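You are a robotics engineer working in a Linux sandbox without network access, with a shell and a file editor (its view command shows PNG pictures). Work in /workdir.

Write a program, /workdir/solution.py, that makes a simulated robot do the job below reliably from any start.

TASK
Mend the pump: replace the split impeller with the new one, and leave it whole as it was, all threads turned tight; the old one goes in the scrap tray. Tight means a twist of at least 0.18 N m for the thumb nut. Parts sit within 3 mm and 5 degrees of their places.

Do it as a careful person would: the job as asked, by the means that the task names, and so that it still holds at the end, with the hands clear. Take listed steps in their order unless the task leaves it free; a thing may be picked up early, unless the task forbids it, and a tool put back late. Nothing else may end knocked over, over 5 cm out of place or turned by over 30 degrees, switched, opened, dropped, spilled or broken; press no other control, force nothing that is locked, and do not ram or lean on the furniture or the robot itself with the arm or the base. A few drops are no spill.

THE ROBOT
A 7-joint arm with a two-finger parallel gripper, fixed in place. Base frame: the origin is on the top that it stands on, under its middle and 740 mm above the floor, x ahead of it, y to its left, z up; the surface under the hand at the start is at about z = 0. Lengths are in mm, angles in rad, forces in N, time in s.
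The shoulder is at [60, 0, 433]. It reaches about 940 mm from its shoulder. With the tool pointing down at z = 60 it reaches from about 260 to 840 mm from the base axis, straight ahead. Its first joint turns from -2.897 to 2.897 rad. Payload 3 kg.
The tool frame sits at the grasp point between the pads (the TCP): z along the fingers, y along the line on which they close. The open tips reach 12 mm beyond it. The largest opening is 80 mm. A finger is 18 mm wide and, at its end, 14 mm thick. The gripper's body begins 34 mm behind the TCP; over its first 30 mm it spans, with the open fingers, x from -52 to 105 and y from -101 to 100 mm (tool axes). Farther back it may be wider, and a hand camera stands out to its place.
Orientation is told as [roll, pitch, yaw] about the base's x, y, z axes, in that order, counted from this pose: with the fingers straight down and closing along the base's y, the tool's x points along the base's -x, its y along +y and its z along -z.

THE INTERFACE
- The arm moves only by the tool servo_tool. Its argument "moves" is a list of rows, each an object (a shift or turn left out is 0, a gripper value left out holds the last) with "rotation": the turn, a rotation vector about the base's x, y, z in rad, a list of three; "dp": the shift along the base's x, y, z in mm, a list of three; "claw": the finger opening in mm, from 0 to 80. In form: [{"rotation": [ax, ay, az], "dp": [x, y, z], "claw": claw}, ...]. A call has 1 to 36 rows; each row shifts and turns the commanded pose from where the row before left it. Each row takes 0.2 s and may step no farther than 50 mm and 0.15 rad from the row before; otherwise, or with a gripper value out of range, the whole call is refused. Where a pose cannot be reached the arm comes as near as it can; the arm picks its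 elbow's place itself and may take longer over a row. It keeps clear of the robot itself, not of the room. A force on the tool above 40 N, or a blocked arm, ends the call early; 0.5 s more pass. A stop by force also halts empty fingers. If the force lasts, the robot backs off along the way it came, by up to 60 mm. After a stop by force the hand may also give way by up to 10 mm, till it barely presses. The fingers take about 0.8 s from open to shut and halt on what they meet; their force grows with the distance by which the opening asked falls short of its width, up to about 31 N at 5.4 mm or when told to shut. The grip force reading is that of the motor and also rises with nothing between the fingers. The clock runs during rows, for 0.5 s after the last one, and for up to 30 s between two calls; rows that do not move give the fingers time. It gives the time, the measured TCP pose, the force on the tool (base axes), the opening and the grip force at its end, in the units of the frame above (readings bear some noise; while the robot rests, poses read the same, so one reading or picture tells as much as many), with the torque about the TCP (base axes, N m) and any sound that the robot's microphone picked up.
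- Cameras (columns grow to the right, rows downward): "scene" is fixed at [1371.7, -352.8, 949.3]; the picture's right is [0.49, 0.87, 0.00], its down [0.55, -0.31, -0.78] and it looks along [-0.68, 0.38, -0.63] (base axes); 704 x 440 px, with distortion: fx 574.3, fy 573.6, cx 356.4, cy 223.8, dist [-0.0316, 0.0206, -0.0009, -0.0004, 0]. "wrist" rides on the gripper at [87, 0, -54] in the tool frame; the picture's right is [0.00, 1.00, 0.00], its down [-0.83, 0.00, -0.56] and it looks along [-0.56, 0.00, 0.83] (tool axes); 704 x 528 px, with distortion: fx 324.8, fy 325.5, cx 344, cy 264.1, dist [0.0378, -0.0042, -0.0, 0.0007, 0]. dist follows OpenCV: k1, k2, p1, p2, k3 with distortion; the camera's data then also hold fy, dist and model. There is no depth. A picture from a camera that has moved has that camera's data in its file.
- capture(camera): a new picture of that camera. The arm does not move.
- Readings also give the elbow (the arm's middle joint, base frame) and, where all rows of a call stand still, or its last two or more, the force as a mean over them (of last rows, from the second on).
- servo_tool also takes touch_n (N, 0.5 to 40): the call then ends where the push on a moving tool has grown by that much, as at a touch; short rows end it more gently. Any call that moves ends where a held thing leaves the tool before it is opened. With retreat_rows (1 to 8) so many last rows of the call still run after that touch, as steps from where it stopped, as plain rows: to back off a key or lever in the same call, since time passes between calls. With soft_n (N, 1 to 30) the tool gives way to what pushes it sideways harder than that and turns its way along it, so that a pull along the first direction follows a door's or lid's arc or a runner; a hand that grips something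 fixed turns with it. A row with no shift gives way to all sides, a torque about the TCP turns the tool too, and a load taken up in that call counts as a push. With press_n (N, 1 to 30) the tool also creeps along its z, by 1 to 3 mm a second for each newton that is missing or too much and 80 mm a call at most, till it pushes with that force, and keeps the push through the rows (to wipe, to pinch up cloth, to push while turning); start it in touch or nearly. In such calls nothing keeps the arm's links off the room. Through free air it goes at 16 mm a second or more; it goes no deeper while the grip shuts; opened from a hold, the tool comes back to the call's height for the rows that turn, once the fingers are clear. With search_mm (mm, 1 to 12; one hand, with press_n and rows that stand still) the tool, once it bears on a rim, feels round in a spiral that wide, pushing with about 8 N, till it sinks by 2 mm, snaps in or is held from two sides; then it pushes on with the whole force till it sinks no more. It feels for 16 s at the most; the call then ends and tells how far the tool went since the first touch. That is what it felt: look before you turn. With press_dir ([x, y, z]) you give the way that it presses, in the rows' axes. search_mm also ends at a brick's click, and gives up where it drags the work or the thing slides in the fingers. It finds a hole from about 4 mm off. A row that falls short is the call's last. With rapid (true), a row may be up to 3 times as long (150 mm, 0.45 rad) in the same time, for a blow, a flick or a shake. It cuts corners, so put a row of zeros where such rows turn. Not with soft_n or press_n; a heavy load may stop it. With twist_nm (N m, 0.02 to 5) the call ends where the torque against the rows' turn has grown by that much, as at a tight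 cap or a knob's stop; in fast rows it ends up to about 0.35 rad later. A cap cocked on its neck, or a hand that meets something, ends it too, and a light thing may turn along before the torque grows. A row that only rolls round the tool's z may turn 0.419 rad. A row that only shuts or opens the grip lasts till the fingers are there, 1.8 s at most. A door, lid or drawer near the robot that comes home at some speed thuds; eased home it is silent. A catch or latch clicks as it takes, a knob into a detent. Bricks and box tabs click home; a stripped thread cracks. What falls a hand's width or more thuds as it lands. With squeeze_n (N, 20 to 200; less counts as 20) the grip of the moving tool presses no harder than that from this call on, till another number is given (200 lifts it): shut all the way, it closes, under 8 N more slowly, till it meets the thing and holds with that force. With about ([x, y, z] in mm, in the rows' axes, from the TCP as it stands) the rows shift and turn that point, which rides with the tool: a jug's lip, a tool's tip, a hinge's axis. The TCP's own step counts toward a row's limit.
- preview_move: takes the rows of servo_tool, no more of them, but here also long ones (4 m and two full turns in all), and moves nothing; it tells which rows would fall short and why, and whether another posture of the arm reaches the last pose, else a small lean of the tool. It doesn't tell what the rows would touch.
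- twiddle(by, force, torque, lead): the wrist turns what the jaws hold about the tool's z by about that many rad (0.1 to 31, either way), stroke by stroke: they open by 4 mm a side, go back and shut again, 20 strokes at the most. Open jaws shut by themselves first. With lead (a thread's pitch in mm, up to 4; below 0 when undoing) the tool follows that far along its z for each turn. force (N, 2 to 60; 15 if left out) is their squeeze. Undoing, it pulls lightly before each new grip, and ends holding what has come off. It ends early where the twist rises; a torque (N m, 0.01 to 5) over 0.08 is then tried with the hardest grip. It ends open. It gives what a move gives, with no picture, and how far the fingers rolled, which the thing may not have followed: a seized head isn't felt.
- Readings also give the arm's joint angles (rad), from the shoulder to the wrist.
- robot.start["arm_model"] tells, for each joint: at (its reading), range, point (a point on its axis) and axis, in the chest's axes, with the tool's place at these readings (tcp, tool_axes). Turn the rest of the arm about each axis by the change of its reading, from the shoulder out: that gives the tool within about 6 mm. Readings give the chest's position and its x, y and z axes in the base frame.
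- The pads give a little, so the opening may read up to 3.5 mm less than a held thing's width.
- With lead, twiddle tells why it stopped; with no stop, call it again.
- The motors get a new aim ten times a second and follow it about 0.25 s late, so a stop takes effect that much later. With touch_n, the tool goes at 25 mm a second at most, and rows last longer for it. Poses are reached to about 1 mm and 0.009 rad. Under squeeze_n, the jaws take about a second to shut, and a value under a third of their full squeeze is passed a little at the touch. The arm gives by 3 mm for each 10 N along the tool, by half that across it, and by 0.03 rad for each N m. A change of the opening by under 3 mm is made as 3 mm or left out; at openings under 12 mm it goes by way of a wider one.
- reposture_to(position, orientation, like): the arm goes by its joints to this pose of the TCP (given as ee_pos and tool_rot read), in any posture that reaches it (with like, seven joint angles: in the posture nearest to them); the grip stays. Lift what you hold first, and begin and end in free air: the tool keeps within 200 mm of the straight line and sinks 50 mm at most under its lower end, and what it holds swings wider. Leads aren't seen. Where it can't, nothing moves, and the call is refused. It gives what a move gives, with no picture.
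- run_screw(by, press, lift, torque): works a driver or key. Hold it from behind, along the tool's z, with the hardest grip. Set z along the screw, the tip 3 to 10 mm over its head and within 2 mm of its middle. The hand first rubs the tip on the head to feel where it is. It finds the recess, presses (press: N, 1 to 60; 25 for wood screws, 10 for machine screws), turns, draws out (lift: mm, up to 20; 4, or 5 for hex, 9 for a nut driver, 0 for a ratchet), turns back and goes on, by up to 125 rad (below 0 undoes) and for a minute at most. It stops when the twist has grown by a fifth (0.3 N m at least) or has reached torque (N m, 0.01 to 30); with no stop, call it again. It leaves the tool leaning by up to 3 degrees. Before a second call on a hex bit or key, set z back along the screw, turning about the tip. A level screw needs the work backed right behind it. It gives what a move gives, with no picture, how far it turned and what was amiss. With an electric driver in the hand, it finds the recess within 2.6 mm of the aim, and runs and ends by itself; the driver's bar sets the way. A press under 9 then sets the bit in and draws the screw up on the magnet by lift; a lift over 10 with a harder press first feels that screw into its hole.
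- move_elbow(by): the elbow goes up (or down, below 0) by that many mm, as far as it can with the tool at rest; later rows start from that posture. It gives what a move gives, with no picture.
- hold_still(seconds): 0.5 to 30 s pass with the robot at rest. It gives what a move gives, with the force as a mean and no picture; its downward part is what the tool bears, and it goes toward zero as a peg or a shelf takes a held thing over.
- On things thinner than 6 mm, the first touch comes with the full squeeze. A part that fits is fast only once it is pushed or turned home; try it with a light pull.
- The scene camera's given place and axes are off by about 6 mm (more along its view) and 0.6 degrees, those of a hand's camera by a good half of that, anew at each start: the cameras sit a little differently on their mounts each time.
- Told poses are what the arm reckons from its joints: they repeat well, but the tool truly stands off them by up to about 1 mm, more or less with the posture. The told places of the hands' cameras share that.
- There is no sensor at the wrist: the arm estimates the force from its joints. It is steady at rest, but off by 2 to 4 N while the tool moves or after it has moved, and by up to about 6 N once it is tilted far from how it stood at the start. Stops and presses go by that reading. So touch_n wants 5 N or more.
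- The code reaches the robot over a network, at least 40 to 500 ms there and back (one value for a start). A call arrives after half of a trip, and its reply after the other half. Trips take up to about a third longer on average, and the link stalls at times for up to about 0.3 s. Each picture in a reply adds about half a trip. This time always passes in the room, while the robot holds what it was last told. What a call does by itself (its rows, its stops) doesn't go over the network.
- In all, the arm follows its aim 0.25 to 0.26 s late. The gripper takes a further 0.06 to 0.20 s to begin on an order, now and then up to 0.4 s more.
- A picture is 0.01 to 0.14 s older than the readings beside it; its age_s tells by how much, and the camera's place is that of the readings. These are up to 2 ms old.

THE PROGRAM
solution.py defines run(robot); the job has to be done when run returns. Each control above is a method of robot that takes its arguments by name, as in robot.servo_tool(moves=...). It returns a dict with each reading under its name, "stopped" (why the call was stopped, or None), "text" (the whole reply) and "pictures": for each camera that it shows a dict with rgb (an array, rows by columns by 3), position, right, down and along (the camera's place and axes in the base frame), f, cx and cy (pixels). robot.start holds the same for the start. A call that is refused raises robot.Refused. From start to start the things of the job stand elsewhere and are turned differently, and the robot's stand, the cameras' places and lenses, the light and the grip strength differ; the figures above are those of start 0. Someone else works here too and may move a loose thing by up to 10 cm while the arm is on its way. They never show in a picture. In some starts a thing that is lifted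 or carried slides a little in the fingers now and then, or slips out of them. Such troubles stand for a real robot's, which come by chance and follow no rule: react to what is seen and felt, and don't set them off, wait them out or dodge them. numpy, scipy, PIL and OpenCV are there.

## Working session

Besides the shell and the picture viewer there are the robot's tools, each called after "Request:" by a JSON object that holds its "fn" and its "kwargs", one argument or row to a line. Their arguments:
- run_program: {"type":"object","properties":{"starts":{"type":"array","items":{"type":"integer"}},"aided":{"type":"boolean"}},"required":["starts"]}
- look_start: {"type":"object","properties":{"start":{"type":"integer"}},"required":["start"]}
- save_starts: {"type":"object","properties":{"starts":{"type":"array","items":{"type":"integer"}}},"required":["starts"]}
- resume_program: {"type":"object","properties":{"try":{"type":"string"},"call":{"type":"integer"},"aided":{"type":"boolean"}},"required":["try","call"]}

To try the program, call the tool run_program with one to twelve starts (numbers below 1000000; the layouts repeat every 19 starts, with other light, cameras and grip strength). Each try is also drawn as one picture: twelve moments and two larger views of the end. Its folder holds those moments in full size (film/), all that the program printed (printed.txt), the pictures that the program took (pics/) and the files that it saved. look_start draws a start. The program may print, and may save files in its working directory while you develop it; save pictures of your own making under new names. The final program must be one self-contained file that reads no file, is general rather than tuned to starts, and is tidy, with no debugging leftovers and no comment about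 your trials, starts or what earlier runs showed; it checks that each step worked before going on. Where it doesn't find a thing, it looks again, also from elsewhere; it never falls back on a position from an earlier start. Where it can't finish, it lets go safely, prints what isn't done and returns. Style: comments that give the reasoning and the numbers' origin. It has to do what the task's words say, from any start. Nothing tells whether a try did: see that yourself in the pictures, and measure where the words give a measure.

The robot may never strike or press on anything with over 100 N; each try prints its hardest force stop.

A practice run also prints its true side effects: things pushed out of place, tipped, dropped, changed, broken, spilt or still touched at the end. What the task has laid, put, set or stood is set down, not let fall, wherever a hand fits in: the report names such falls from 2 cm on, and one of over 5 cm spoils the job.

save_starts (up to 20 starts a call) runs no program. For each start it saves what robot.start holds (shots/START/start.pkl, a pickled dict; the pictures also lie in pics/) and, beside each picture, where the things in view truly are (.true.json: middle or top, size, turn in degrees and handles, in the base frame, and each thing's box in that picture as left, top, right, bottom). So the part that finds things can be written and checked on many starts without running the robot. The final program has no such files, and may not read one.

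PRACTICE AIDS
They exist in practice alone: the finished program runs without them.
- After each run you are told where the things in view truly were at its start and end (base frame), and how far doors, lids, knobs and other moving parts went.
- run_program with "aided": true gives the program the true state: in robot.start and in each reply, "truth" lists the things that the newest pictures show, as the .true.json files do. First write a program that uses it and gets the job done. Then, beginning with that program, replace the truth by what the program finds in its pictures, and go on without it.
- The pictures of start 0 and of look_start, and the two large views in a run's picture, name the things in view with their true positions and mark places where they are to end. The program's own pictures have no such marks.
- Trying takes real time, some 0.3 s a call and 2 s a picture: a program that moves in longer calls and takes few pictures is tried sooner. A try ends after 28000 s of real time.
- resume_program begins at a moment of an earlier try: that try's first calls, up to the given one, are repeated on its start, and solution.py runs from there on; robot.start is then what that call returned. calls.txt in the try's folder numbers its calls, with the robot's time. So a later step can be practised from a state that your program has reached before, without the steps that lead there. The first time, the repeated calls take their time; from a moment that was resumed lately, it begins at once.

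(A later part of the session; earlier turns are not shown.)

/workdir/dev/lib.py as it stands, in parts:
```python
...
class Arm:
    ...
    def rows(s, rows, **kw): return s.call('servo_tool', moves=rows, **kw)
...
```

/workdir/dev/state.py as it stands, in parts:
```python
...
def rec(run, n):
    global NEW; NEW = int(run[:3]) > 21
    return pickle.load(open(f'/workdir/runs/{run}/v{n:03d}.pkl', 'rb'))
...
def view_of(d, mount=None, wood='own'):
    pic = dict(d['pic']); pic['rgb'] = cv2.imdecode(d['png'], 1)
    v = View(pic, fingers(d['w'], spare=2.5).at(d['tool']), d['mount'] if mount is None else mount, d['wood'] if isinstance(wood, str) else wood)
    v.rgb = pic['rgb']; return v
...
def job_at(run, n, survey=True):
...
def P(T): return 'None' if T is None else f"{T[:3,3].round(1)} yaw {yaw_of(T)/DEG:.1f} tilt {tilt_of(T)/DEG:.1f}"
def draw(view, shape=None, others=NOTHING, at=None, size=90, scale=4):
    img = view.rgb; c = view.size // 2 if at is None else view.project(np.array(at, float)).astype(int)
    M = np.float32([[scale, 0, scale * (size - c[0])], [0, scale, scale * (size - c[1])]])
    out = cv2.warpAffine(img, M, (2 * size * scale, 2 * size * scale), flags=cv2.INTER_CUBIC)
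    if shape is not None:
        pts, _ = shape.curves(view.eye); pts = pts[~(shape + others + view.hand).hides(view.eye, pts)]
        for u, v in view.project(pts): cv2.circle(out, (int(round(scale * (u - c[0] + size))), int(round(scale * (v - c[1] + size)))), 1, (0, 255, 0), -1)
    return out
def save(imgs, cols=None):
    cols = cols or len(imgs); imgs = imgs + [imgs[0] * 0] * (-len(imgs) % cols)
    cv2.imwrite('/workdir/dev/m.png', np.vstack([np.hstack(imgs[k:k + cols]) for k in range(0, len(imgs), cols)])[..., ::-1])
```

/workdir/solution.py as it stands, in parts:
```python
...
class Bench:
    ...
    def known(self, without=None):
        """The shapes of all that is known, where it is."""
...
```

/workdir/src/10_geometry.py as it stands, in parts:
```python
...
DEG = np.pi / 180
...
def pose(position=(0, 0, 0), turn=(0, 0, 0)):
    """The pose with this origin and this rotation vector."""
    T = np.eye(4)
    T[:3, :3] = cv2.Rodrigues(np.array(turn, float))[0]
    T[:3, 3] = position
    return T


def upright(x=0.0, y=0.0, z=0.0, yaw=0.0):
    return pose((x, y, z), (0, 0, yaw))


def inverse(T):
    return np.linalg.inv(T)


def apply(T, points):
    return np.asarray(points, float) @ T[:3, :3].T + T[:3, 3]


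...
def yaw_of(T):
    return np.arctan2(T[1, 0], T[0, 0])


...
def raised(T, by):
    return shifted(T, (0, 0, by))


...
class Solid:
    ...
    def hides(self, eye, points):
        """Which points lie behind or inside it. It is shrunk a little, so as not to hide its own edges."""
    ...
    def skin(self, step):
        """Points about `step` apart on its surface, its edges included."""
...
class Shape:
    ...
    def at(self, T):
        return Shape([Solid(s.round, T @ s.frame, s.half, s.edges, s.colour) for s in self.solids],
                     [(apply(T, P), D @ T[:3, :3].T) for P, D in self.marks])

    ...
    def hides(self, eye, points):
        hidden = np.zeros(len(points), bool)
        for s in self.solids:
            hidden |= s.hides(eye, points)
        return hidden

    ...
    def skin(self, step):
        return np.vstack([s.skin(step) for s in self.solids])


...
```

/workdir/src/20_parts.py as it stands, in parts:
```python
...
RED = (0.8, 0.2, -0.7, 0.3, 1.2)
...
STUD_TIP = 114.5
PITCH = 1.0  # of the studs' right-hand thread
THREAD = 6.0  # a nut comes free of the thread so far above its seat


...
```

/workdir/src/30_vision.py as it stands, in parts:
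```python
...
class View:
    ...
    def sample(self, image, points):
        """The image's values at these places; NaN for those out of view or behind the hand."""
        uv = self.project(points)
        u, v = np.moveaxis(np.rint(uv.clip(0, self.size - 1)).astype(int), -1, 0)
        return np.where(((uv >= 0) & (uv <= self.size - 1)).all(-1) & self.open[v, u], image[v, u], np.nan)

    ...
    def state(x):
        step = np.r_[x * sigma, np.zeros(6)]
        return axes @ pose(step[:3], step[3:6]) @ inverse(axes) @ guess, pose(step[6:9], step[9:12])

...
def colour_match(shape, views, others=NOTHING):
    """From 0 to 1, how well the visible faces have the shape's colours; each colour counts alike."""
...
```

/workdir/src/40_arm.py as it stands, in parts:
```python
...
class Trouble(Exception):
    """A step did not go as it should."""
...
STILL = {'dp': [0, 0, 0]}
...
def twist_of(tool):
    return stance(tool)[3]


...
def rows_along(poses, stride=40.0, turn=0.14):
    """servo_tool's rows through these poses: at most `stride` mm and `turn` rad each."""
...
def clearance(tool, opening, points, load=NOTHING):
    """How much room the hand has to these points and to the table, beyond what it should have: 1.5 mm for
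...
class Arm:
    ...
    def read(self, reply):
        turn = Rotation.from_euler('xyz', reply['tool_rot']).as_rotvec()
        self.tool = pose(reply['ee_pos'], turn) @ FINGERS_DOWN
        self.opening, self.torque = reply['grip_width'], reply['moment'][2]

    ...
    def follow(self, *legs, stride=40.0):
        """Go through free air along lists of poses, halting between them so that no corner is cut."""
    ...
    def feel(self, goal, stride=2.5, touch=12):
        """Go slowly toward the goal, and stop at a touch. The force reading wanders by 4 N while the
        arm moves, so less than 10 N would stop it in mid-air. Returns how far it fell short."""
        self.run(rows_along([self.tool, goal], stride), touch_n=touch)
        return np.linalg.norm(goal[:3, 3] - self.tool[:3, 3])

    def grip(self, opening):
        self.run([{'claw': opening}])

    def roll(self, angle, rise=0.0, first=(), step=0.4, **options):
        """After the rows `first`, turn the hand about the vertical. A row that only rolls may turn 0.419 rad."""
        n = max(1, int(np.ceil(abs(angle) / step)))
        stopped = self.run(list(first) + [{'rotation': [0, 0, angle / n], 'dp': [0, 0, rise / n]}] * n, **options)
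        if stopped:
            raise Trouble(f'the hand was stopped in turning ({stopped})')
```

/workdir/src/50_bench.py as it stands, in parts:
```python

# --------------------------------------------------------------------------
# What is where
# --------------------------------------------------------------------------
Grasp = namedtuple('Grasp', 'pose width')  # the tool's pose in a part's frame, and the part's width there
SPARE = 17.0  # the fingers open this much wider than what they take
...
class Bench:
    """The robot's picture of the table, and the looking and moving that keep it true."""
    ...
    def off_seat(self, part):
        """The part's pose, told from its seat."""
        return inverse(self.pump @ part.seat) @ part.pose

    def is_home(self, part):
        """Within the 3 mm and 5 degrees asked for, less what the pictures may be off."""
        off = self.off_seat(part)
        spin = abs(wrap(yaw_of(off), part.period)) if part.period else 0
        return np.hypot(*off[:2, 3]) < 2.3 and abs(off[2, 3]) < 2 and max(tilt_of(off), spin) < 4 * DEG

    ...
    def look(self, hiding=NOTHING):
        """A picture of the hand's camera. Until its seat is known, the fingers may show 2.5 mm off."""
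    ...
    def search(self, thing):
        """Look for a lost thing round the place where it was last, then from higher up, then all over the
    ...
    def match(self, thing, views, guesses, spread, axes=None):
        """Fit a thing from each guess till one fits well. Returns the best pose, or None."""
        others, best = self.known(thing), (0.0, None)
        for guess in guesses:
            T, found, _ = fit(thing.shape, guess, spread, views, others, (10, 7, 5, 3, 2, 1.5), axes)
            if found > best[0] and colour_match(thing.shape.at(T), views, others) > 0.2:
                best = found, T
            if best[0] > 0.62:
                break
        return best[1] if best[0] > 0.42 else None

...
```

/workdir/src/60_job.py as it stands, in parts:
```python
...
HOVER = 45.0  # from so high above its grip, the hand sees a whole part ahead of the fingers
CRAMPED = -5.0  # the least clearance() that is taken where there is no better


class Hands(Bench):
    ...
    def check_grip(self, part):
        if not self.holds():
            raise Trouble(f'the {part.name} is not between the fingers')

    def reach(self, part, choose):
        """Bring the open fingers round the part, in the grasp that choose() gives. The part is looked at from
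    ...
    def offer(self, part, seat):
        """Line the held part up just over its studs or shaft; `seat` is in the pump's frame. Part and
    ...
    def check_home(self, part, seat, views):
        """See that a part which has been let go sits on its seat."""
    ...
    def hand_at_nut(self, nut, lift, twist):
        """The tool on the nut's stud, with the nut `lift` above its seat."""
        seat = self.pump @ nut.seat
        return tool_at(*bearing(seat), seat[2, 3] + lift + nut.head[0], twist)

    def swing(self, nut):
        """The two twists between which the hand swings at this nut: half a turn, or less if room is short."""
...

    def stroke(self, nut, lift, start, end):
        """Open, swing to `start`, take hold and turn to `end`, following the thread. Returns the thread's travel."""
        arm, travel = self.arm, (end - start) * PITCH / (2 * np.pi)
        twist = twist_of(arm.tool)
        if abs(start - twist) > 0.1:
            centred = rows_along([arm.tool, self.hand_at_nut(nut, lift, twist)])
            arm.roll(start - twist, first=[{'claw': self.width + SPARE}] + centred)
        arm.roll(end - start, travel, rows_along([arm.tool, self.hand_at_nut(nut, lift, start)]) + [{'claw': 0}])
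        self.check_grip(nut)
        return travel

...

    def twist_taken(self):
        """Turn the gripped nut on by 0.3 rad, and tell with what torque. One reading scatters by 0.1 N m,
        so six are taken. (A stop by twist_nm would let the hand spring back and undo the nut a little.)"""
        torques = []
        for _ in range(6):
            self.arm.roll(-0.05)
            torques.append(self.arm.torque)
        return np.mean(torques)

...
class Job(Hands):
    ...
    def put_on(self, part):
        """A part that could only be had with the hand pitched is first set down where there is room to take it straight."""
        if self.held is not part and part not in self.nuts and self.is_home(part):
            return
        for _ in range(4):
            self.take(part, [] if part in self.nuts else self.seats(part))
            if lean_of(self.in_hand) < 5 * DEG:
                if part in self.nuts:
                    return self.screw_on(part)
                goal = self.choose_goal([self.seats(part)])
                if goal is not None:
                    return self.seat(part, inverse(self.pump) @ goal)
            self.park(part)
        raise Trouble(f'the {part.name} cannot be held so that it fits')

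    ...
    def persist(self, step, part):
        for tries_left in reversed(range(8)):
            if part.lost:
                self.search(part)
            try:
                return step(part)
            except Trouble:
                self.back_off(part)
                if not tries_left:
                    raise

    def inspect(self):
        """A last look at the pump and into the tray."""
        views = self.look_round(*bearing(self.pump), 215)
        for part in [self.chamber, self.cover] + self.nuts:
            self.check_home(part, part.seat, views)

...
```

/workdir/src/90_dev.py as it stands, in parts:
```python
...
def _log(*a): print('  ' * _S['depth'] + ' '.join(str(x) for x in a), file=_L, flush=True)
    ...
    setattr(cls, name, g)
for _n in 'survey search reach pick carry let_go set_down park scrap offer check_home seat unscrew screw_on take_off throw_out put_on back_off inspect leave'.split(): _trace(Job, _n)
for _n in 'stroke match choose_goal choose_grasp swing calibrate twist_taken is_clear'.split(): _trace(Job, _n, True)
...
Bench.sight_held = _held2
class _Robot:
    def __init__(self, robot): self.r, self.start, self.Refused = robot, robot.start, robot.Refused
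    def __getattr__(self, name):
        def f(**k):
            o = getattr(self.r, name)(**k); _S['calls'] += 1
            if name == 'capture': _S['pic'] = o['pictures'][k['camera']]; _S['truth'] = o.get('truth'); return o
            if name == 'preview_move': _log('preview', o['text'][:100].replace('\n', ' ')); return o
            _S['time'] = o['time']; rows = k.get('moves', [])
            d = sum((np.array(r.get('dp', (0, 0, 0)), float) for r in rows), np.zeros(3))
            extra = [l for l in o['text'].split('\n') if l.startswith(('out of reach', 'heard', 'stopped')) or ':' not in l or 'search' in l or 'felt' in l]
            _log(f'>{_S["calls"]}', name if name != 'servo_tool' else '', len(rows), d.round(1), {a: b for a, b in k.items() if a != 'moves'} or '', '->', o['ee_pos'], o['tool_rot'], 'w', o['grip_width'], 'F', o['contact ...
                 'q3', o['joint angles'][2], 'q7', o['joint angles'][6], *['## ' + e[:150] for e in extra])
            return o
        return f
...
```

```bash
cd /workdir && cp solution.py /tmp/sol_main.py && cat src/10_geometry.py src/20_parts.py src/30_vision.py src/40_arm.py > solution.py && cat >> solution.py <<'EOF'

def run(robot):
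    arm = Arm(robot)
    home = arm.tool.copy()
    def go(tag, rows, **k):
        o = robot.servo_tool(moves=rows, **k); arm.read(o)
        n = [t for t in o['truth'] if t['name'] == 'thumb nut' and abs(t['centre'][1] - home[1, 3]) < 10 and t['centre'][2] > 100]
        print(tag, 'z', o['ee_pos'][2], 'yaw', round(o['tool_rot'][2] / DEG, 1), 'w', o['grip_width'], o['grasp_force'], 'F', o['contact_force'], 'M', o['moment'], 'nut', n[0]['yaw'] if n else None, (o['stopped'] or '')[:30])
        return o
    def hold():
        o = robot.hold_still(seconds=1); print('  hold', o['contact_force'], o['moment'])
    def rot(a, n=1, dz=0): return [{'rotation': [0, 0, a / n], 'dp': [0, 0, dz / n]}] * n
    o = go('now', [STILL]); print([t for t in o['truth'] if t['name'] == 'thumb nut'][0])
    go('on', rot(-0.3)); hold()
    go('open', [{'claw': 43}] + rot(3.2, 8)); hold(); hold()
    go('shut', rows_along([arm.tool, raised(home, -0.5) @ pose(turn=(0, 0, -2.9))]) + [{'claw': 0}]); hold()
    for k in range(16):
        go('turn', rot(-0.2))
    hold(); hold()
    for rep in range(3):
        go('open', [{'claw': 43}]); go('back', rot(3.2, 8))
        go('shut', rows_along([arm.tool, raised(home, -0.8) @ pose(turn=(0, 0, -2.9))]) + [{'claw': 0}])
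        for k in range(4):
            go('turn', rot(-0.8, 2))
    go('open', [{'claw': 43}])
EOF
cat > dev/t13.py <<'EOF'
exec(open('/workdir/dev/state.py').read())
run='022_start6'
job = job_at(run, 53, survey=False); v = view_of(rec(run, 53)); nut = job.nuts[1]
print(P(nut.pose), colour_match(nut.shape.at(nut.pose), [v], job.known(nut)))
sh = nut.shape.at(nut.pose)
pts = Shape([s for s in sh.solids if s.colour == RED]).skin(6); pts = pts[~(sh + job.known(nut)).hides(v.eye, pts)]
print(len(pts), np.c_[[v.sample(v.tone[..., k], pts) for k in range(3)]].T[:40], v.wood)
save([draw(v, sh, job.known(nut), nut.pose[:3,3]+(0,0,20), 110, 3), draw(v, None, job.known(nut), nut.pose[:3,3]+(0,0,20), 110, 3)])
EOF
cat dev/load.py; python3 dev/t13.py
```

```text
import sys,glob,pickle,json,time
sys.path.insert(0,'/workdir/dev')
for _f in sorted(glob.glob('/workdir/src/[1-8]*.py')): exec(compile(open(_f).read(),_f,'exec'))
from truth import things
np.set_printoptions(precision=2,suppress=True,linewidth=200)
def tool_of(r): return pose(r['ee_pos'],Rotation.from_euler('xyz',r['tool_rot']).as_rotvec())@FINGERS_DOWN
def true_pose(t): return upright(*t['centre'][:2],yaw=t['yaw']*DEG)
def survey_files(): return sorted(glob.glob('/workdir/runs/01[456]_start*/survey.pkl'),key=lambda f:int(f.split('start')[1].split('/')[0])%19)
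def load_survey(f,mount=np.eye(4)):
    d=pickle.load(open(f,'rb')); n=int(f.split('start')[1].split('/')[0]); T={}
    for l in d['log']:
        for t in l['truth']:
            if 'centre' in t: T[t['name']]=t
    return n,d,[View(l['pic'],fingers(l['w'],2.5).at(l['tool']),mount) for l in d['log']],T
[384.8 144.7   0. ] yaw -140.0 tilt 0.0 0.16124622962054083
68 [[ 0.19 -0.15 -0.49]
 [ 0.24 -0.02 -0.62]
 [ 0.42 -0.01 -0.98]
 [ 0.52 -0.03 -1.05]
 [ 0.66 -0.   -1.19]
 [ 0.68  0.03 -1.15]
 [ 0.63 -0.06 -1.23]
 [ 0.64 -0.05 -1.18]
 [ 0.54 -0.08 -1.18]
 [ 0.58 -0.06 -1.14]
 [ 0.16 -0.22 -0.05]
 [ 0.11  0.01 -0.28]
 [ 0.2  -0.03 -0.74]
 [ 0.21  0.01 -0.76]
 [ 0.28  0.12 -0.61]
 [ 0.1   0.02 -0.2 ]
 [ 0.49  0.06 -0.98]
 [ 0.48  0.18 -0.99]
 [ 0.05  0.04 -0.03]
 [ 0.68  0.02 -1.04]
 [ 0.64  0.15 -1.02]
 [ 0.51 -0.02 -1.  ]
 [ 0.67  0.08 -1.03]
 [ 0.67  0.22 -0.94]
 [ 0.69 -0.03 -1.15]
 [ 0.73  0.05 -0.99]
 [ 0.69  0.15 -0.94]
 [ 0.64 -0.07 -1.18]
 [ 0.71  0.01 -1.  ]
 [ 0.67  0.14 -0.87]
 [ 0.14  0.02 -0.63]
 [ 0.31  0.27 -0.45]
 [ 0.31  0.27 -0.44]
 [ 0.22  0.3  -0.3 ]
 [ 0.16  0.3  -0.17]
 [ 0.28 -0.04 -0.62]
 [ 0.67 -0.04 -1.03]
 [ 0.53  0.18 -0.87]
 [ 0.21  0.11 -0.43]
 [ 0.3   0.29 -0.44]] [ 0.1  -0.28  4.88]
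```

Request:
{"fn": "resume_program", "kwargs": {
  "try": "022_start4",
  "call": 250,
  "aided": true
}}

```text
start 4: the program ran to its end; ended at 586 s after 48 calls; force stops 1, the hardest at 40 N; side effects: none; picture: runs/023_start4/film.png
truly, at the start (base frame, mm): new impeller middle [255.0, 562.0, 11.0], turned -81.0 degrees; pump chamber middle [185.0, 461.0, 83.0], turned 45.0 degrees; inlet cover middle [180.0, 456.0, 106.0], turned 45.0 degrees; thumb nut middle [180.0, 496.0, 118.0], turned 45.0 degrees; thumb nut middle [180.0, 416.0, 118.0], turned 45.0 degrees; scrap tray top [373.0, 506.0, 4.0], turned 91.0 degrees; purple cotton reel middle [484.0, 407.0, 28.0], turned 44.0 degrees; green cotton reel middle [286.0, 96.0, 28.0], turned 42.0 degrees
truly, at the end (base frame, mm): pump chamber middle [185.0, 461.0, 83.0], turned 45.0 degrees; inlet cover middle [180.0, 457.0, 106.0], turned 45.0 degrees; thumb nut middle [180.0, 496.0, 118.0], turned -84.0 degrees; thumb nut middle [209.0, 295.0, 16.0], turned -58.0 degrees; split impeller middle [376.0, 509.0, 15.0], turned 19.0 degrees; scrap tray top [373.0, 506.0, 4.0], turned 91.0 degrees; pump leaflet middle [75.0, 655.0, 133.0], turned 60.0 degrees; scrap tray middle [373.0, 506.0, 15.0], turned 91.0 degrees; purple cotton reel middle [484.0, 407.0, 28.0], turned 44.0 degrees; green cotton reel middle [286.0, 96.0, 28.0], turned 42.0 degrees
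.0] M [-0.1, -0.15, -0.11] nut -22.0 
turn z 131.2 yaw 74.8 w 24.6 37.3 F [3.3, 8.6, -1.3] M [-0.06, -0.05, 0.01] nut -34.0 
turn z 131.1 yaw 63.5 w 24.6 36.9 F [2.7, 5.5, 1.0] M [-0.19, -0.21, 0.17] nut -45.0 
turn z 131.1 yaw 52.0 w 24.9 37.5 F [2.6, 4.0, 0.9] M [-0.24, 0.14, 0.14] nut -52.0 
turn z 131.1 yaw 41.0 w 24.9 37.2 F [3.9, 3.6, -0.6] M [-0.01, -0.03, 0.18] nut -60.0 
turn z 131.3 yaw 29.5 w 24.9 37.0 F [4.4, 4.2, -2.1] M [-0.07, -0.04, 0.23] nut -68.0 
  hold [2.9, 0.8, 2.4] [-0.2, -0.08, 0.0]
  hold [3.6, 0.8, 1.3] [-0.21, -0.13, -0.24]
open z 131.9 yaw 29.0 w 42.8 0.2 F [-0.1, 0.4, 1.5] M [-0.09, 0.04, -0.24] nut -68.0 
back z 131.9 yaw -147.2 w 42.8 0.0 F [-0.5, 0.6, 1.2] M [-0.1, -0.1, -0.18] nut -68.0 
shut z 131.8 yaw -148.1 w 24.9 36.7 F [-2.6, -1.8, 4.8] M [-0.4, 0.06, -0.11] nut -68.0 
turn z 131.6 yaw 166.1 w 24.9 37.0 F [-0.2, 4.3, 0.1] M [-0.18, 0.02, 0.04] nut -76.0 
turn z 131.6 yaw 120.5 w 24.9 37.1 F [-0.4, -7.1, 9.4] M [0.19, -0.14, 0.2] nut -79.0 
turn z 131.6 yaw 74.5 w 24.9 37.1 F [1.4, 5.8, -5.4] M [-0.16, 0.09, 0.04] nut -80.0 
turn z 131.6 yaw 28.6 w 24.9 37.0 F [-3.6, -3.2, 8.3] M [-0.2, -0.16, 0.18] nut -81.0 
open z 131.6 yaw 28.3 w 42.8 0.0 F [-0.9, 0.5, 0.1] M [-0.03, 0.09, -0.08] nut -81.0 
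back z 131.5 yaw -147.7 w 42.8 0.1 F [1.3, 0.3, 0.0] M [-0.08, 0.11, -0.27] nut -81.0 
shut z 132.2 yaw -147.9 w 24.9 36.9 F [2.5, 6.2, -3.0] M [-0.34, 0.03, -0.15] nut -81.0 
turn z 132.0 yaw 166.4 w 24.9 37.1 F [1.9, -3.1, 5.9] M [0.19, 0.0, 0.04] nut -81.0 
turn z 131.8 yaw 120.5 w 24.9 37.2 F [-0.7, 0.0, 2.9] M [-0.15, -0.22, 0.3] nut -82.0 
turn z 131.7 yaw 74.7 w 24.9 37.0 F [0.5, 1.5, -0.3] M [0.08, -0.01, 0.23] nut -83.0 
turn z 131.9 yaw 28.9 w 24.9 37.2 F [-1.7, -2.9, 7.0] M [-0.05, 0.0, 0.01] nut -83.0 
open z 131.9 yaw 28.6 w 42.8 0.0 F [-0.4, -0.6, 0.2] M [-0.06, 0.09, -0.28] nut -83.0 
back z 131.6 yaw -147.2 w 42.8 0.0 F [1.4, -0.1, 0.7] M [-0.07, 0.16, -0.03] nut -83.0 
shut z 132.7 yaw -148.2 w 24.9 37.7 F [2.7, 5.1, -0.6] M [-0.23, 0.22, 0.1] nut -83.0 
turn z 132.5 yaw 166.0 w 24.9 36.5 F [-0.1, -0.9, 6.6] M [0.04, -0.05, 0.09] nut -83.0 
turn z 132.5 yaw 134.7 w 24.9 36.3 F [1.2, 5.3, -0.1] M [-0.35, 0.13, -0.11] nut -84.0 stopped in row 2: the force on
turn z 132.4 yaw 89.0 w 24.9 36.9 F [-0.8, -5.1, 8.5] M [-0.1, -0.08, 0.03] nut -84.0 
turn z 132.3 yaw 43.2 w 24.9 37.0 F [-2.3, -3.7, 9.8] M [-0.27, -0.12, 0.11] nut -84.0 
open z 132.4 yaw 43.1 w 42.8 0.0 F [0.5, 1.9, 2.1] M [-0.31, 0.07, -0.19] nut -84.0
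```

View /workdir/dev/m.png

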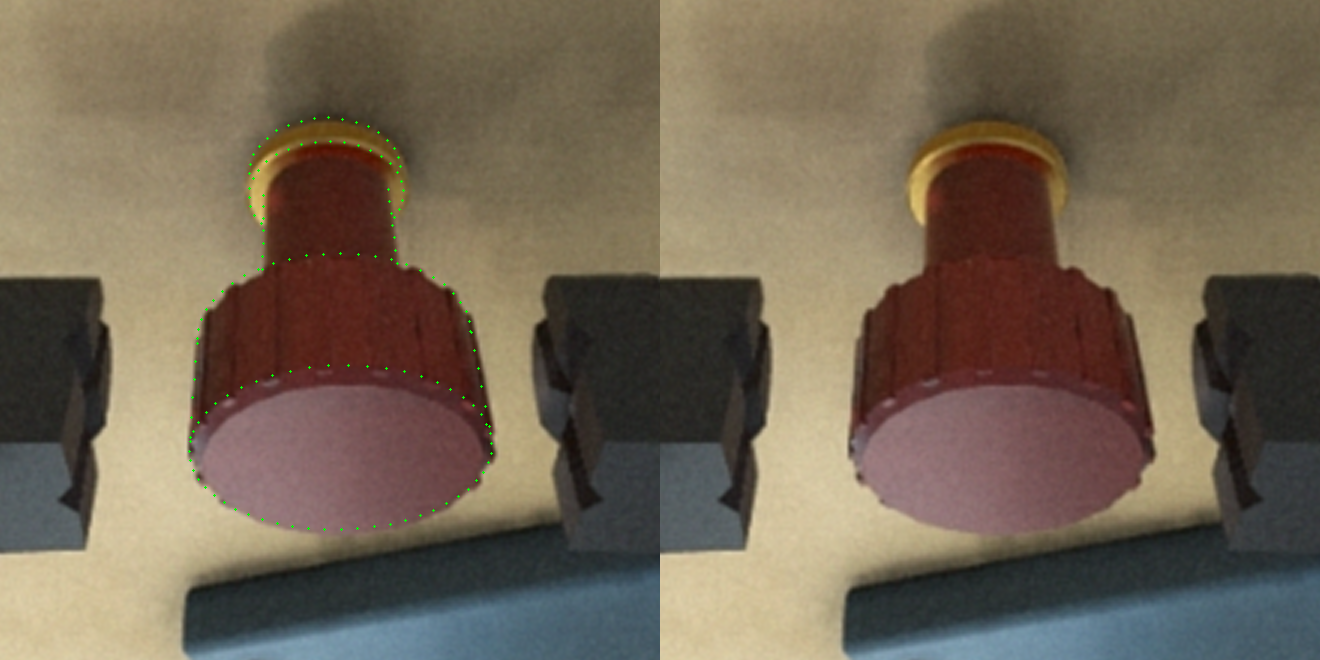

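```bash
cd /workdir && head -28 runs/023_start4/printed.txt | cut -c1-400
```

```text
now z 132.6 yaw 46.4 w 24.9 36.8 F [-1.8, -1.1, -0.3] M [-0.02, 0.15, -0.09] nut 120.0 
{'name': 'thumb nut', 'centre': [180.0, 496.0, 118.0], 'size': [26.0, 26.0, 32.0], 'yaw': 120.0, 'tilt': 0, 'foot_top_z': [102.0, 134.0]}
on z 132.5 yaw 29.2 w 24.9 37.1 F [-3.1, -0.8, 0.1] M [-0.03, 0.03, -0.13] nut 103.0 
  hold [-2.9, -1.1, 0.1] [-0.08, 0.0, -0.12]
open z 132.4 yaw -147.0 w 42.8 0.2 F [0.5, -0.7, 1.1] M [-0.09, -0.07, -0.1] nut 103.0 
  hold [0.5, -0.8, 1.1] [-0.1, -0.07, -0.16]
  hold [0.5, -0.7, 1.0] [-0.1, -0.07, -0.13]
shut z 131.7 yaw -147.7 w 24.9 36.8 F [-0.1, -3.0, 1.7] M [-0.27, 0.07, -0.14] nut 103.0 
  hold [0.0, -3.1, 1.7] [-0.27, 0.06, -0.13]
turn z 131.6 yaw -159.2 w 24.9 37.3 F [-1.3, -0.8, 0.6] M [0.02, 0.1, 0.07] nut 92.0 
turn z 131.4 yaw -170.4 w 24.9 37.0 F [-2.2, 0.0, 1.3] M [-0.32, 0.01, -0.14] nut 81.0 
turn z 131.4 yaw 177.6 w 24.9 37.3 F [-4.0, 1.8, 1.1] M [-0.08, -0.13, -0.01] nut 69.0 
turn z 131.4 yaw 166.5 w 24.9 36.9 F [-3.2, 1.7, 1.1] M [-0.03, 0.16, -0.17] nut 58.0 
turn z 131.4 yaw 154.8 w 24.9 37.3 F [-0.7, 2.6, 0.2] M [-0.12, 0.09, 0.02] nut 46.0 
turn z 131.5 yaw 143.4 w 24.9 37.0 F [0.1, 4.2, 1.2] M [-0.19, 0.04, -0.21] nut 35.0 
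turn z 131.4 yaw 132.0 w 24.9 36.9 F [-1.3, 7.1, -0.1] M [-0.24, 0.12, 0.01] nut 23.0 
turn z 131.3 yaw 120.3 w 24.9 37.4 F [-0.9, 8.2, -0.3] M [0.11, -0.16, -0.15] nut 12.0 
turn z 131.3 yaw 109.1 w 24.9 36.8 F [0.8, 7.1, -0.1] M [0.06, 0.01, -0.15] nut 0.0 
turn z 131.1 yaw 97.6 w 24.9 37.0 F [0.9, 7.0, 0.5] M [-0.17, -0.14, -0.11] nut -11.0 
turn z 131.1 yaw 86.2 w 24.6 37.0 F [2.7, 8.6, 0.0] M [-0.1, -0.15, -0.11] nut -22.0 
turn z 131.2 yaw 74.8 w 24.6 37.3 F [3.3, 8.6, -1.3] M [-0.06, -0.05, 0.01] nut -34.0 
turn z 131.1 yaw 63.5 w 24.6 36.9 F [2.7, 5.5, 1.0] M [-0.19, -0.21, 0.17] nut -45.0 
turn z 131.1 yaw 52.0 w 24.9 37.5 F [2.6, 4.0, 0.9] M [-0.24, 0.14, 0.14] nut -52.0 
turn z 131.1 yaw 41.0 w 24.9 37.2 F [3.9, 3.6, -0.6] M [-0.01, -0.03, 0.18] nut -60.0 
turn z 131.3 yaw 29.5 w 24.9 37.0 F [4.4, 4.2, -2.1] M [-0.07, -0.04, 0.23] nut -68.0 
  hold [2.9, 0.8, 2.4] [-0.2, -0.08, 0.0]
  hold [3.6, 0.8, 1.3] [-0.21, -0.13, -0.24]
open z 131.9 yaw 29.0 w 42.8 0.2 F [-0.1, 0.4, 1.5] M [-0.09, 0.04, -0.24] nut -68.0 
```

```bash
cd /workdir && for r in runs/022_start*; do echo "== $r"; awk '/check_home\(/{f=1} f&&/match\(/{print; f=0}' $r/log.txt | sed 's/^ *//' | cut -c1-100; done; grep -h "cpu" runs/022_start*/log.txt | grep -v SPOT; grep -c . runs/022_start3/log.txt;  grep -v "^ *[>~]" runs/022_start3/log.txt | grep -v "stroke\|LOOK" | cut -c1-150 | head -120
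```

```text
== runs/022_start3
match(new impeller) -> [144.3 491.5  73.1] yaw -15.7 tilt 0.0
match(pump chamber) -> [143.7 491.3  70.2] yaw 45.1 tilt 0.1
match(inlet cover) -> [143.9 492.   96.1] yaw 44.9 tilt 0.1
match(thumb nut) -> [144.4 531.6 101.8] yaw 158.0 tilt 0.1
match(thumb nut) -> [144.2 451.6 101.7] yaw 126.3 tilt 0.0
match(pump chamber) -> [143.7 491.3  70.2] yaw 45.2 tilt 0.2
match(inlet cover) -> [143.9 491.8  96.1] yaw 45.0 tilt 0.1
match(thumb nut) -> [144.1 531.7 101.6] yaw 90.2 tilt 0.0
match(thumb nut) -> [144.5 451.5 101.5] yaw -89.8 tilt 0.1
== runs/022_start4
match(new impeller) -> [181.  456.8  73. ] yaw 46.3 tilt 0.1
match(pump chamber) -> [180.4 456.5  70. ] yaw 45.4 tilt 0.2
match(inlet cover) -> [180.4 457.   96.3] yaw 45.3 tilt 0.1
match(thumb nut) -> [180.8 496.9 101.5] yaw 90.2 tilt 0.1
match(thumb nut) -> [181.1 416.9 100.6] yaw 60.9 tilt 0.1
match(pump chamber) -> [180.8 456.7  70.1] yaw 45.3 tilt 0.3
match(inlet cover) -> [180.9 457.1  96. ] yaw 45.7 tilt 0.1
match(thumb nut) -> [180.4 496.6 101.5] yaw 90.5 tilt 0.1
match(thumb nut) -> [181.2 416.3 101.3] yaw -89.5 tilt 0.1
== runs/022_start5
match(new impeller) -> [356.7 420.   72.5] yaw -14.3 tilt 0.0
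match(pump chamber) -> [357.4 419.7  70.5] yaw 45.1 tilt 0.0
match(inlet cover) -> [357.  419.9  96.6] yaw 45.0 tilt 0.1
match(thumb nut) -> [356.6 460.3 101.9] yaw -136.2 tilt 0.1
match(thumb nut) -> [356.6 380.3 102.1] yaw 97.9 tilt 0.1
match(pump chamber) -> [357.3 420.   70.3] yaw 45.2 tilt 0.2
match(inlet cover) -> [357.1 420.1  96.3] yaw 45.0 tilt 0.1
match(thumb nut) -> [356.5 460.4 101.7] yaw 90.1 tilt 0.1
match(thumb nut) -> [356.7 380.  101.8] yaw -89.9 tilt 0.1
== runs/022_start6
match(new impeller) -> [549.7 144.8  72.9] yaw 0.5 tilt 0.1
match(pump chamber) -> [549.3 144.1  70.3] yaw 0.3 tilt 0.0
match(inlet cover) -> [549.3 144.1  96.4] yaw 0.1 tilt 0.0
match(thumb nut) -> [577.6 172.8 101.6] yaw 44.8 tilt 0.2
match(thumb nut) -> [520.9 116.3 102.1] yaw -59.6 tilt 0.1
match(pump chamber) -> [549.3 143.9  70.6] yaw 0.2 tilt 0.2
match(inlet cover) -> [549.2 144.   96.4] yaw 0.1 tilt 0.1
match(thumb nut) -> [577.5 173.1 101.9] yaw 45.3 tilt 0.1
match(thumb nut) -> [521.1 116.1 101.9] yaw -134.7 tilt 0.1
cpu 31.492708533000002
cpu 38.115182703
cpu 24.968303599000002
cpu 35.812641586999995
687
survey() call 0 t 0
  calibrate(([145.1 493.    0. ] yaw 44.4 tilt 0.0)) -> True
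  calibrate(([144.4 491.4  -0.1] yaw 45.0 tilt 0.1,[144.4 491.4  -0.1] yaw -135.0 tilt 0.1)) -> True
  SPOT scrap tray views 8 fallen False -> True [220.  658.9  -1.6] yaw 91.3 tilt 0.0 cpu 1.7 | T [221.0, 657.0, 15.0] yaw 91.0 tilt 0
  SPOT new impeller views 8 fallen False -> True [ 81.4 552.9  -0.3] yaw 10.0 tilt 0.0 cpu 1.9 | T [82.0, 553.0, 11.0] yaw -170.0 tilt 0
take_off(thumb nut) call 16 t 36.7
  unscrew(thumb nut) call 16 t 36.7
    swing(thumb nut) -> (-0.82,2.39)
    reach(thumb nut, .) call 16 t 36.7
  park(thumb nut) call 52 t 143.0
    choose_goal(.) -> [245. 395.   0.] yaw 40.0 tilt 0.0
    carry(thumb nut, [245. 395.   0.] yaw 40.0 tilt 0.0, 70) call 52 t 143.0
      match(thumb nut) -> [244.8 394.6  69.9] yaw 39.9 tilt 0.7
      IN HAND [ 0.1  0.1 29.9] change [ 0.1  0.2 -0.1] [ 0. -0.  0.]
    is_clear(.) -> True
    set_down(thumb nut, .) call 54 t 148.5
      choose_goal(.) -> [245. 395.   0.] yaw 40.0 tilt 0.0
      let_go(thumb nut) call 56 t 153.8
      match(thumb nut) -> [245.5 395.   -0. ] yaw 40.0 tilt 0.0
take_off(thumb nut) call 59 t 157.0
  unscrew(thumb nut) call 59 t 157.0
    swing(thumb nut) -> (-0.82,2.39)
    reach(thumb nut, .) call 59 t 157.0
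  park(thumb nut) call 96 t 261.4
    choose_goal(.) -> [ 30. 375.   0.] yaw -40.0 tilt 0.0
    carry(thumb nut, [ 30. 375.   0.] yaw -40.0 tilt 0.0, 70) call 96 t 261.4
      match(thumb nut) -> [ 29.6 374.6  69.8] yaw -40.1 tilt 1.0
      IN HAND [ 0.4 -0.6 29.5] change [-0.1 -0.5 -0.1] [ 0. -0. -0.]
    is_clear(.) -> True
    set_down(thumb nut, .) call 98 t 266.1
      choose_goal(.) -> [ 30. 375.   0.] yaw -40.0 tilt 0.0
      let_go(thumb nut) call 100 t 271.3
      match(thumb nut) -> [ 29.6 375.3  -0. ] yaw -40.0 tilt 0.0
take_off(inlet cover) call 103 t 274.3
  pick(inlet cover, ()) call 103 t 274.3
    reach(inlet cover, .) call 103 t 274.3
      choose_grasp(inlet cover) -> [ 0.  0. 20.] yaw 15.0 tilt 180.0 w 26.5
  park(inlet cover) call 113 t 290.5
    choose_goal(.) -> [170. 325.   0.] yaw 40.0 tilt 0.0
    carry(inlet cover, [170. 325.   0.] yaw 40.0 tilt 0.0, 70) call 113 t 290.5
      match(inlet cover) -> [169.  324.3  70.2] yaw 40.0 tilt 0.6
      IN HAND [-0.7 -0.2 20. ] change [-0.6 -0.2  0. ] [-0.   0.   0.1]
    is_clear(.) -> True
    set_down(inlet cover, .) call 115 t 295.2
      choose_goal(.) -> [170. 325.   0.] yaw 40.0 tilt 0.0
      let_go(inlet cover) call 117 t 300.7
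      match(inlet cover) -> [169.3 325.4   0. ] yaw 40.1 tilt 0.0
take_off(pump chamber) call 120 t 303.9
  pick(pump chamber, ()) call 120 t 303.9
    reach(pump chamber, .) call 120 t 303.9
      choose_grasp(pump chamber) -> [ 0.  0. 22.] yaw 45.0 tilt 180.0 w 52
  park(pump chamber) call 132 t 324.4
    choose_goal(.) -> [315. 475.   0.] yaw 0.0 tilt 0.0
    carry(pump chamber, [315. 475.   0.] yaw 0.0 tilt 0.0, 70) call 132 t 324.4
      match(pump chamber) -> [314.5 474.5  69.6] yaw -0.1 tilt 0.4
      IN HAND [-0.8 -0.2 22. ] change [-0.5 -0.3  0.2] [ 0.  -0.  -0.1]
    is_clear(.) -> True
    set_down(pump chamber, .) call 134 t 329.5
      choose_goal(.) -> [315. 475.   0.] yaw 0.0 tilt 0.0
      let_go(pump chamber) call 136 t 334.7
      match(pump chamber) -> [315.6 476.7   0.1] yaw -0.1 tilt 0.0
throw_out(split impeller) call 139 t 337.8
  pick(split impeller, ()) call 139 t 337.8
    reach(split impeller, .) call 139 t 337.8
      choose_grasp(split impeller) -> [ 0.   0.  26.6] yaw 30.0 tilt 180.0 w 14
  scrap(split impeller) call 148 t 352.4
    choose_goal(.) -> [220.  658.9   2.4] yaw 40.0 tilt 0.0
    carry(split impeller, [220.  658.9   2.4] yaw 40.0 tilt 0.0, 70) call 148 t 352.4
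      match(split impeller) -> [220.2 658.6  73.1] yaw 40.7 tilt 0.6
      IN HAND [-0.9 -0.2 26.1] change [-0.6  0.  -0.5] [-0.   0.  -0.3]
    match(scrap tray) -> [221.  658.5  -1.7] yaw 90.9 tilt 0.0
    is_clear(.) -> True
    set_down(split impeller, .) call 150 t 357.7
      choose_goal(.) -> [220.  658.9   2.4] yaw 40.0 tilt 0.0
      let_go(split impeller) call 152 t 363.0
      match(split impeller) -> [218.3 659.8   2.4] yaw 40.2 tilt 0.0
    match(scrap tray) -> [219.1 659.2  -1.9] yaw 90.6 tilt 0.0
put_on(new impeller) call 155 t 365.9
  pick(new impeller, [6]) call 155 t 365.9
    reach(new impeller, .) call 155 t 365.9
      choose_grasp(new impeller) -> [ 0.   0.  28.6] yaw -80.0 tilt 165.0 w 14
      match(new impeller) -> [ 81.8 553.1  -0.3] yaw 9.9 tilt 0.0
      match(new impeller) -> [ 81.7 553.   -0.3] yaw 10.2 tilt 0.0
  park(new impeller) call 166 t 390.4
    choose_goal(.) -> [280. 300.   0.] yaw -20.0 tilt 0.0
    carry(new impeller, [280. 300.   0.] yaw -20.0 tilt 0.0, 70) call 166 t 390.4
      match(new impeller) -> [279.5 300.7  69.4] yaw -20.1 tilt 1.5
      IN HAND [-8.   0.5 28.3] change [-1.1  0.4  0.1] [-0.   0.  -0.1]
    is_clear(.) -> True
    set_down(new impeller, .) call 168 t 398.9
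      choose_goal(.) -> [280. 300.   0.] yaw -20.0 tilt 0.0
      let_go(new impeller) call 170 t 404.0
      match(new impeller) -> [279.8 298.7   0. ] yaw -20.7 tilt 0.0
  pick(new impeller, [6]) call 173 t 407.0
    reach(new impeller, .) call 173 t 407.0
      choose_grasp(new impeller) -> [ 0.   0.  26.6] yaw -90.0 tilt 180.0 w 14
      match(new impeller) -> [279.9 298.8   0.1] yaw -20.7 tilt 0.0
      match(new impeller) -> [279.7 298.4   0.1] yaw -20.6 tilt 0.0
  choose_goal(([6])) -> [144.3 491.7  73.1] yaw -14.8 tilt 0.0
  seat(new impeller, [ 0. -0. 73.] yaw -60.0 tilt 0.0) call 183 t 421.9
    offer(new impeller, [ 0. -0. 73.] yaw -60.0 tilt 0.0) call 183 t 421.9
      carry(new impeller, [144.3 491.7  73.1] yaw -14.8 tilt 0.0, 25.40) call 183 t 421.9
        match(new impeller) -> [143.8 491.8  98.4] yaw -14.7 tilt 1.8
        IN HAND [-0.9  0.5 26.7] change [-1.4  1.   0.3] [-0.   0.  -0.6]
    let_go(new impeller) call 188 t 433.4
    check_home(new impeller, [ 0. -0. 73.] yaw -60.0 tilt 0.0, (.)) call 191 t 436.4
      match(new impeller) -> [144.3 491.5  73.1] yaw -15.7 tilt 0.0
put_on(pump chamber) call 191 t 436.4
  pick(pump chamber, ([144.2 491.6  70.2] yaw 45.2 tilt 0.0)) call 191 t 436.4
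    reach(pump chamber, .) call 191 t 436.4
      choose_grasp(pump chamber) -> [ 0.  0. 22.] yaw -135.0 tilt 180.0 w 52
      match(pump chamber) -> [315.5 476.5   0.1] yaw -0.0 tilt 0.0
      match(pump chamber) -> [315.5 476.3   0.3] yaw -0.1 tilt 0.0
  choose_goal((([144.2 491.6  70.2] yaw 45.2 tilt 0.0))) -> [144.2 491.6  70.2] yaw 45.2 tilt 0.0
  seat(pump chamber, [ 0.  0. 70.] yaw -0.0 tilt 0.0) call 202 t 453.9
    offer(pump chamber, [ 0.  0. 70.] yaw -0.0 tilt 0.0) call 202 t 453.9
      carry(pump chamber, [144.2 491.6  70.2] yaw 45.2 tilt 0.0, 56.50) call 202 t 453.9
        match(pump chamber) -> [144.8 492.2 125.5] yaw 45.5 tilt 0.6
        IN HAND [-0.2  0.  22.3] change [-0.3  0.3  0.6] [-0. -0. -0.]
    let_go(pump chamber) call 208 t 469.0
```

```bash
cd /workdir && python3 - <<'EOF'
import re
p='src/60_job.py'; s=open(p).read()
a=s.index("    def stroke(self, nut, lift, start, end):"); b=s.index("# --------------------------------------------------------------------------\n# The job")
s=s[:a]+'''    def reach_nut(self, nut, twist):
        """Bring the open fingers round a nut on its stud. Returns how far it is above its seat."""
        lift = max(self.off_seat(nut)[2, 3], 0)
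        self.reach(nut, lambda: Grasp(inverse(nut.pose) @ self.hand_at_nut(nut, lift, twist), nut.head[1]))
        return lift

    def stroke(self, nut, lift, start, end):
        """Open, swing to `start`, take hold and turn to `end`, following the thread. Returns the nut's new lift."""
        arm, travel, height = self.arm, (end - start) * LEAD, np.clip(lift, 0, THREAD)
        twist = twist_of(arm.tool)
        if abs(start - twist) > 0.1:
            centred = rows_along([arm.tool, self.hand_at_nut(nut, height, twist)])
            arm.roll(start - twist, first=[{'claw': self.width + SPARE}] + centred)
        arm.roll(end - start, travel, rows_along([arm.tool, self.hand_at_nut(nut, height, start)]) + [{'claw': 0}])
        self.check_grip(nut)
        nut.pose = raised(self.pump @ nut.seat, np.clip(lift + travel, 0, THREAD))
        return lift + travel

    def unscrew(self, nut):
        """Turn the nut off its stud and lift it. A light pull shows whether it is free."""
        arm, (start, end) = self.arm, self.swing(nut)
        lift = self.reach_nut(nut, start)
        while lift < 3 * THREAD:
            lift = self.stroke(nut, lift, start, end)
            if lift > THREAD + 0.2 * PITCH:
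                in_hand = inverse(arm.tool) @ nut.pose
                if arm.feel(raised(arm.tool, 6), stride=2) < 2:
                    self.held, self.in_hand = nut, in_hand
                    arm.feel(raised(arm.tool, 8), stride=4, touch=16)
                    return self.check_grip(nut)
        raise Trouble('the thumb nut does not come off')

    def screw_on(self, nut):
        """Start the held nut on its stud, turning it about its own axis under a light push, and tighten it."""
        arm, (end, start) = self.arm, self.swing(nut)
        yaw = yaw_of(inverse(self.pump @ nut.seat) @ self.hand_at_nut(nut, 0, start) @ self.in_hand)
        seat = nut.seat @ upright(yaw=yaw)
        self.offer(nut, seat)
        arm.feel(raised(self.pump @ seat, THREAD - 2) @ inverse(self.in_hand), stride=2)
        self.check_grip(nut)
        axis = apply(arm.tool @ self.in_hand, (0, 0, nut.head[0])) - arm.tool[:3, 3]
        arm.roll(end - twist_of(arm.tool), step=0.14, press_n=7, about=list(axis))
        self.check_grip(nut)
        nut.pose, self.held = arm.tool @ self.in_hand, None
        self.tighten(nut, THREAD + (end - start) * LEAD)

    def tighten(self, nut, lift):
        """Run the nut between the fingers down from `lift` above its seat, and turn it tight.

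        Near the seat it goes in steps of 0.15 rad, with a torque reading after each. One reading scatters
        by 0.1 N m, so the mean of the last eight has to pass TIGHT; a loose nut stays five sigma short of that.
        The nut is then tighter still, as the torque rises till the pads slip on the knob, at about 0.4 N m,
        which spares the thread. (A stop by twist_nm would let the hand spring back and undo the nut a little.)"""
        arm, (end, start) = self.arm, self.swing(nut)
        arm.grip(self.width + SPARE)
        idle, torques, step = arm.idle_torque(), [], 0.15
        while lift > (start - end) * LEAD:
            lift = self.stroke(nut, lift, start, end)
        lift = self.stroke(nut, lift, start, start - step)
        while len(torques) < 8 or np.mean(torques[-8:]) < TIGHT:
            if lift < -3 * PITCH:
                raise Trouble('the thumb nut does not get tight')
            if twist_of(arm.tool) < end + step:
                lift = self.stroke(nut, lift, start, start - step)
            arm.roll(-step)
            lift -= step * LEAD
            torques.append(arm.torque - idle)
        self.check_grip(nut)
        arm.grip(self.width + SPARE)
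        arm.follow([raised(arm.tool, HOVER)])
        self.check_home(nut, nut.seat, [self.look()])


'''+s[b:]
s=s.replace('''CRAMPED = -5.0  # the least clearance() that is taken where there is no better
''','''CRAMPED = -5.0  # the least clearance() that is taken where there is no better
TIGHT = 0.2  # N m: the 0.18 asked for, and the error of the idle reading
''')
s=s.replace('''        if self.held is not part and part not in self.nuts and self.is_home(part):
            return
''','''        if self.held is not part and self.is_home(part):
            if part in self.nuts:
                self.tighten(part, self.reach_nut(part, self.swing(part)[1]))
            return
''')
s=s.replace('''            if part.lost:
                self.search(part)
            try:
                return step(part)
''','''            try:
                if part.lost:
                    self.search(part)
                return step(part)
''')
s=s.replace('"""A last look at the pump and into the tray."""','"""A last look at the pump, from all round."""')
open(p,'w').write(s)

p='src/40_arm.py'; s=open(p).read()
s=s.replace('''    def grip(self, opening):
''','''    def idle_torque(self):
        """What the torque about the vertical reads with nothing on the hand: up to 0.15 N m either way."""
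        return self.robot.hold_still(seconds=2)['moment'][2]

    def grip(self, opening):
''')
open(p,'w').write(s)

p='src/20_parts.py'; s=open(p).read()
s=s.replace('''PITCH = 1.0  # of the studs' right-hand thread
''','''PITCH = 1.0  # of the studs' right-hand thread
LEAD = PITCH / (2 * np.pi)  # a nut's travel for each rad
''')
open(p,'w').write(s)

p='src/50_bench.py'; s=open(p).read()
s=s.replace('''        """Within the 3 mm and 5 degrees asked for, less what the pictures may be off."""''','''        """Within the 3 mm and 5 degrees asked for, less what the pictures may be off. (Too low it can only seem.)"""''')
s=s.replace("and abs(off[2, 3]) < 2 and max(","and -3 < off[2, 3] < 2 and max(")
s=s.replace('''        """Fit a thing from each guess till one fits well. Returns the best pose, or None."""''','''        """Fit a thing from each guess till one fits well. Returns the best pose, or None.
        Little is asked of its colour, because a near view may show mostly sheen."""''')
s=s.replace("colour_match(thing.shape.at(T), views, others) > 0.2:","colour_match(thing.shape.at(T), views, others) > 0.08:")
open(p,'w').write(s)

p='src/90_dev.py'; s=open(p).read()
s=s.replace("unscrew screw_on take_off","unscrew screw_on tighten take_off").replace(" twist_taken "," ")
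s=s.replace("class _Robot:", '''DROPS = 0
_follow = Arm.follow
_rng = np.random.default_rng()
_travel = Bench.travel
def _travel2(self, goal):
    _S['job'] = self; _S['armed'] = bool(self.held) and _S.get('drops', 0) < DROPS and _rng.random() < 0.3
    try: return _travel(self, goal)
    finally: _S['armed'] = False
def _follow2(self, *legs, stride=40.0):
    if _S.get('armed') and len(legs) == 3:
        _S['armed'] = False; _S['drops'] = _S.get('drops', 0) + 1
        poses = [self.tool] + [p for leg in legs for p in leg]; rows = rows_along(poses, stride)
        k = int(_rng.integers(1, len(rows) + 1)); self.run(rows[:k] + [STILL, STILL])
        self.run([{'claw': self.opening + 6}]); self.run([{'claw': 0}, STILL, STILL, STILL])
        _log('TEST DROP', _S['job'].held.name, 'at', self.tool[:3, 3]); print('TEST DROP', _S['job'].held.name, self.tool[:3, 3].round())
        raise Trouble('test drop')
    return _follow(self, *legs, stride=stride)
Bench.travel, Arm.follow = _travel2, _follow2
class _Robot:''')
open(p,'w').write(s)
EOF
./build.sh; grep -n "is_home" src/*.py
```

```text
1593 solution.py
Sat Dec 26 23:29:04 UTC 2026
src/50_bench.py:109:    def is_home(self, part):
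src/50_bench.py:292:            if self.is_home(thing):
src/60_job.py:244:        if T is None or not self.is_home(part):
src/60_job.py:379:        if self.held is not part and self.is_home(part):
```

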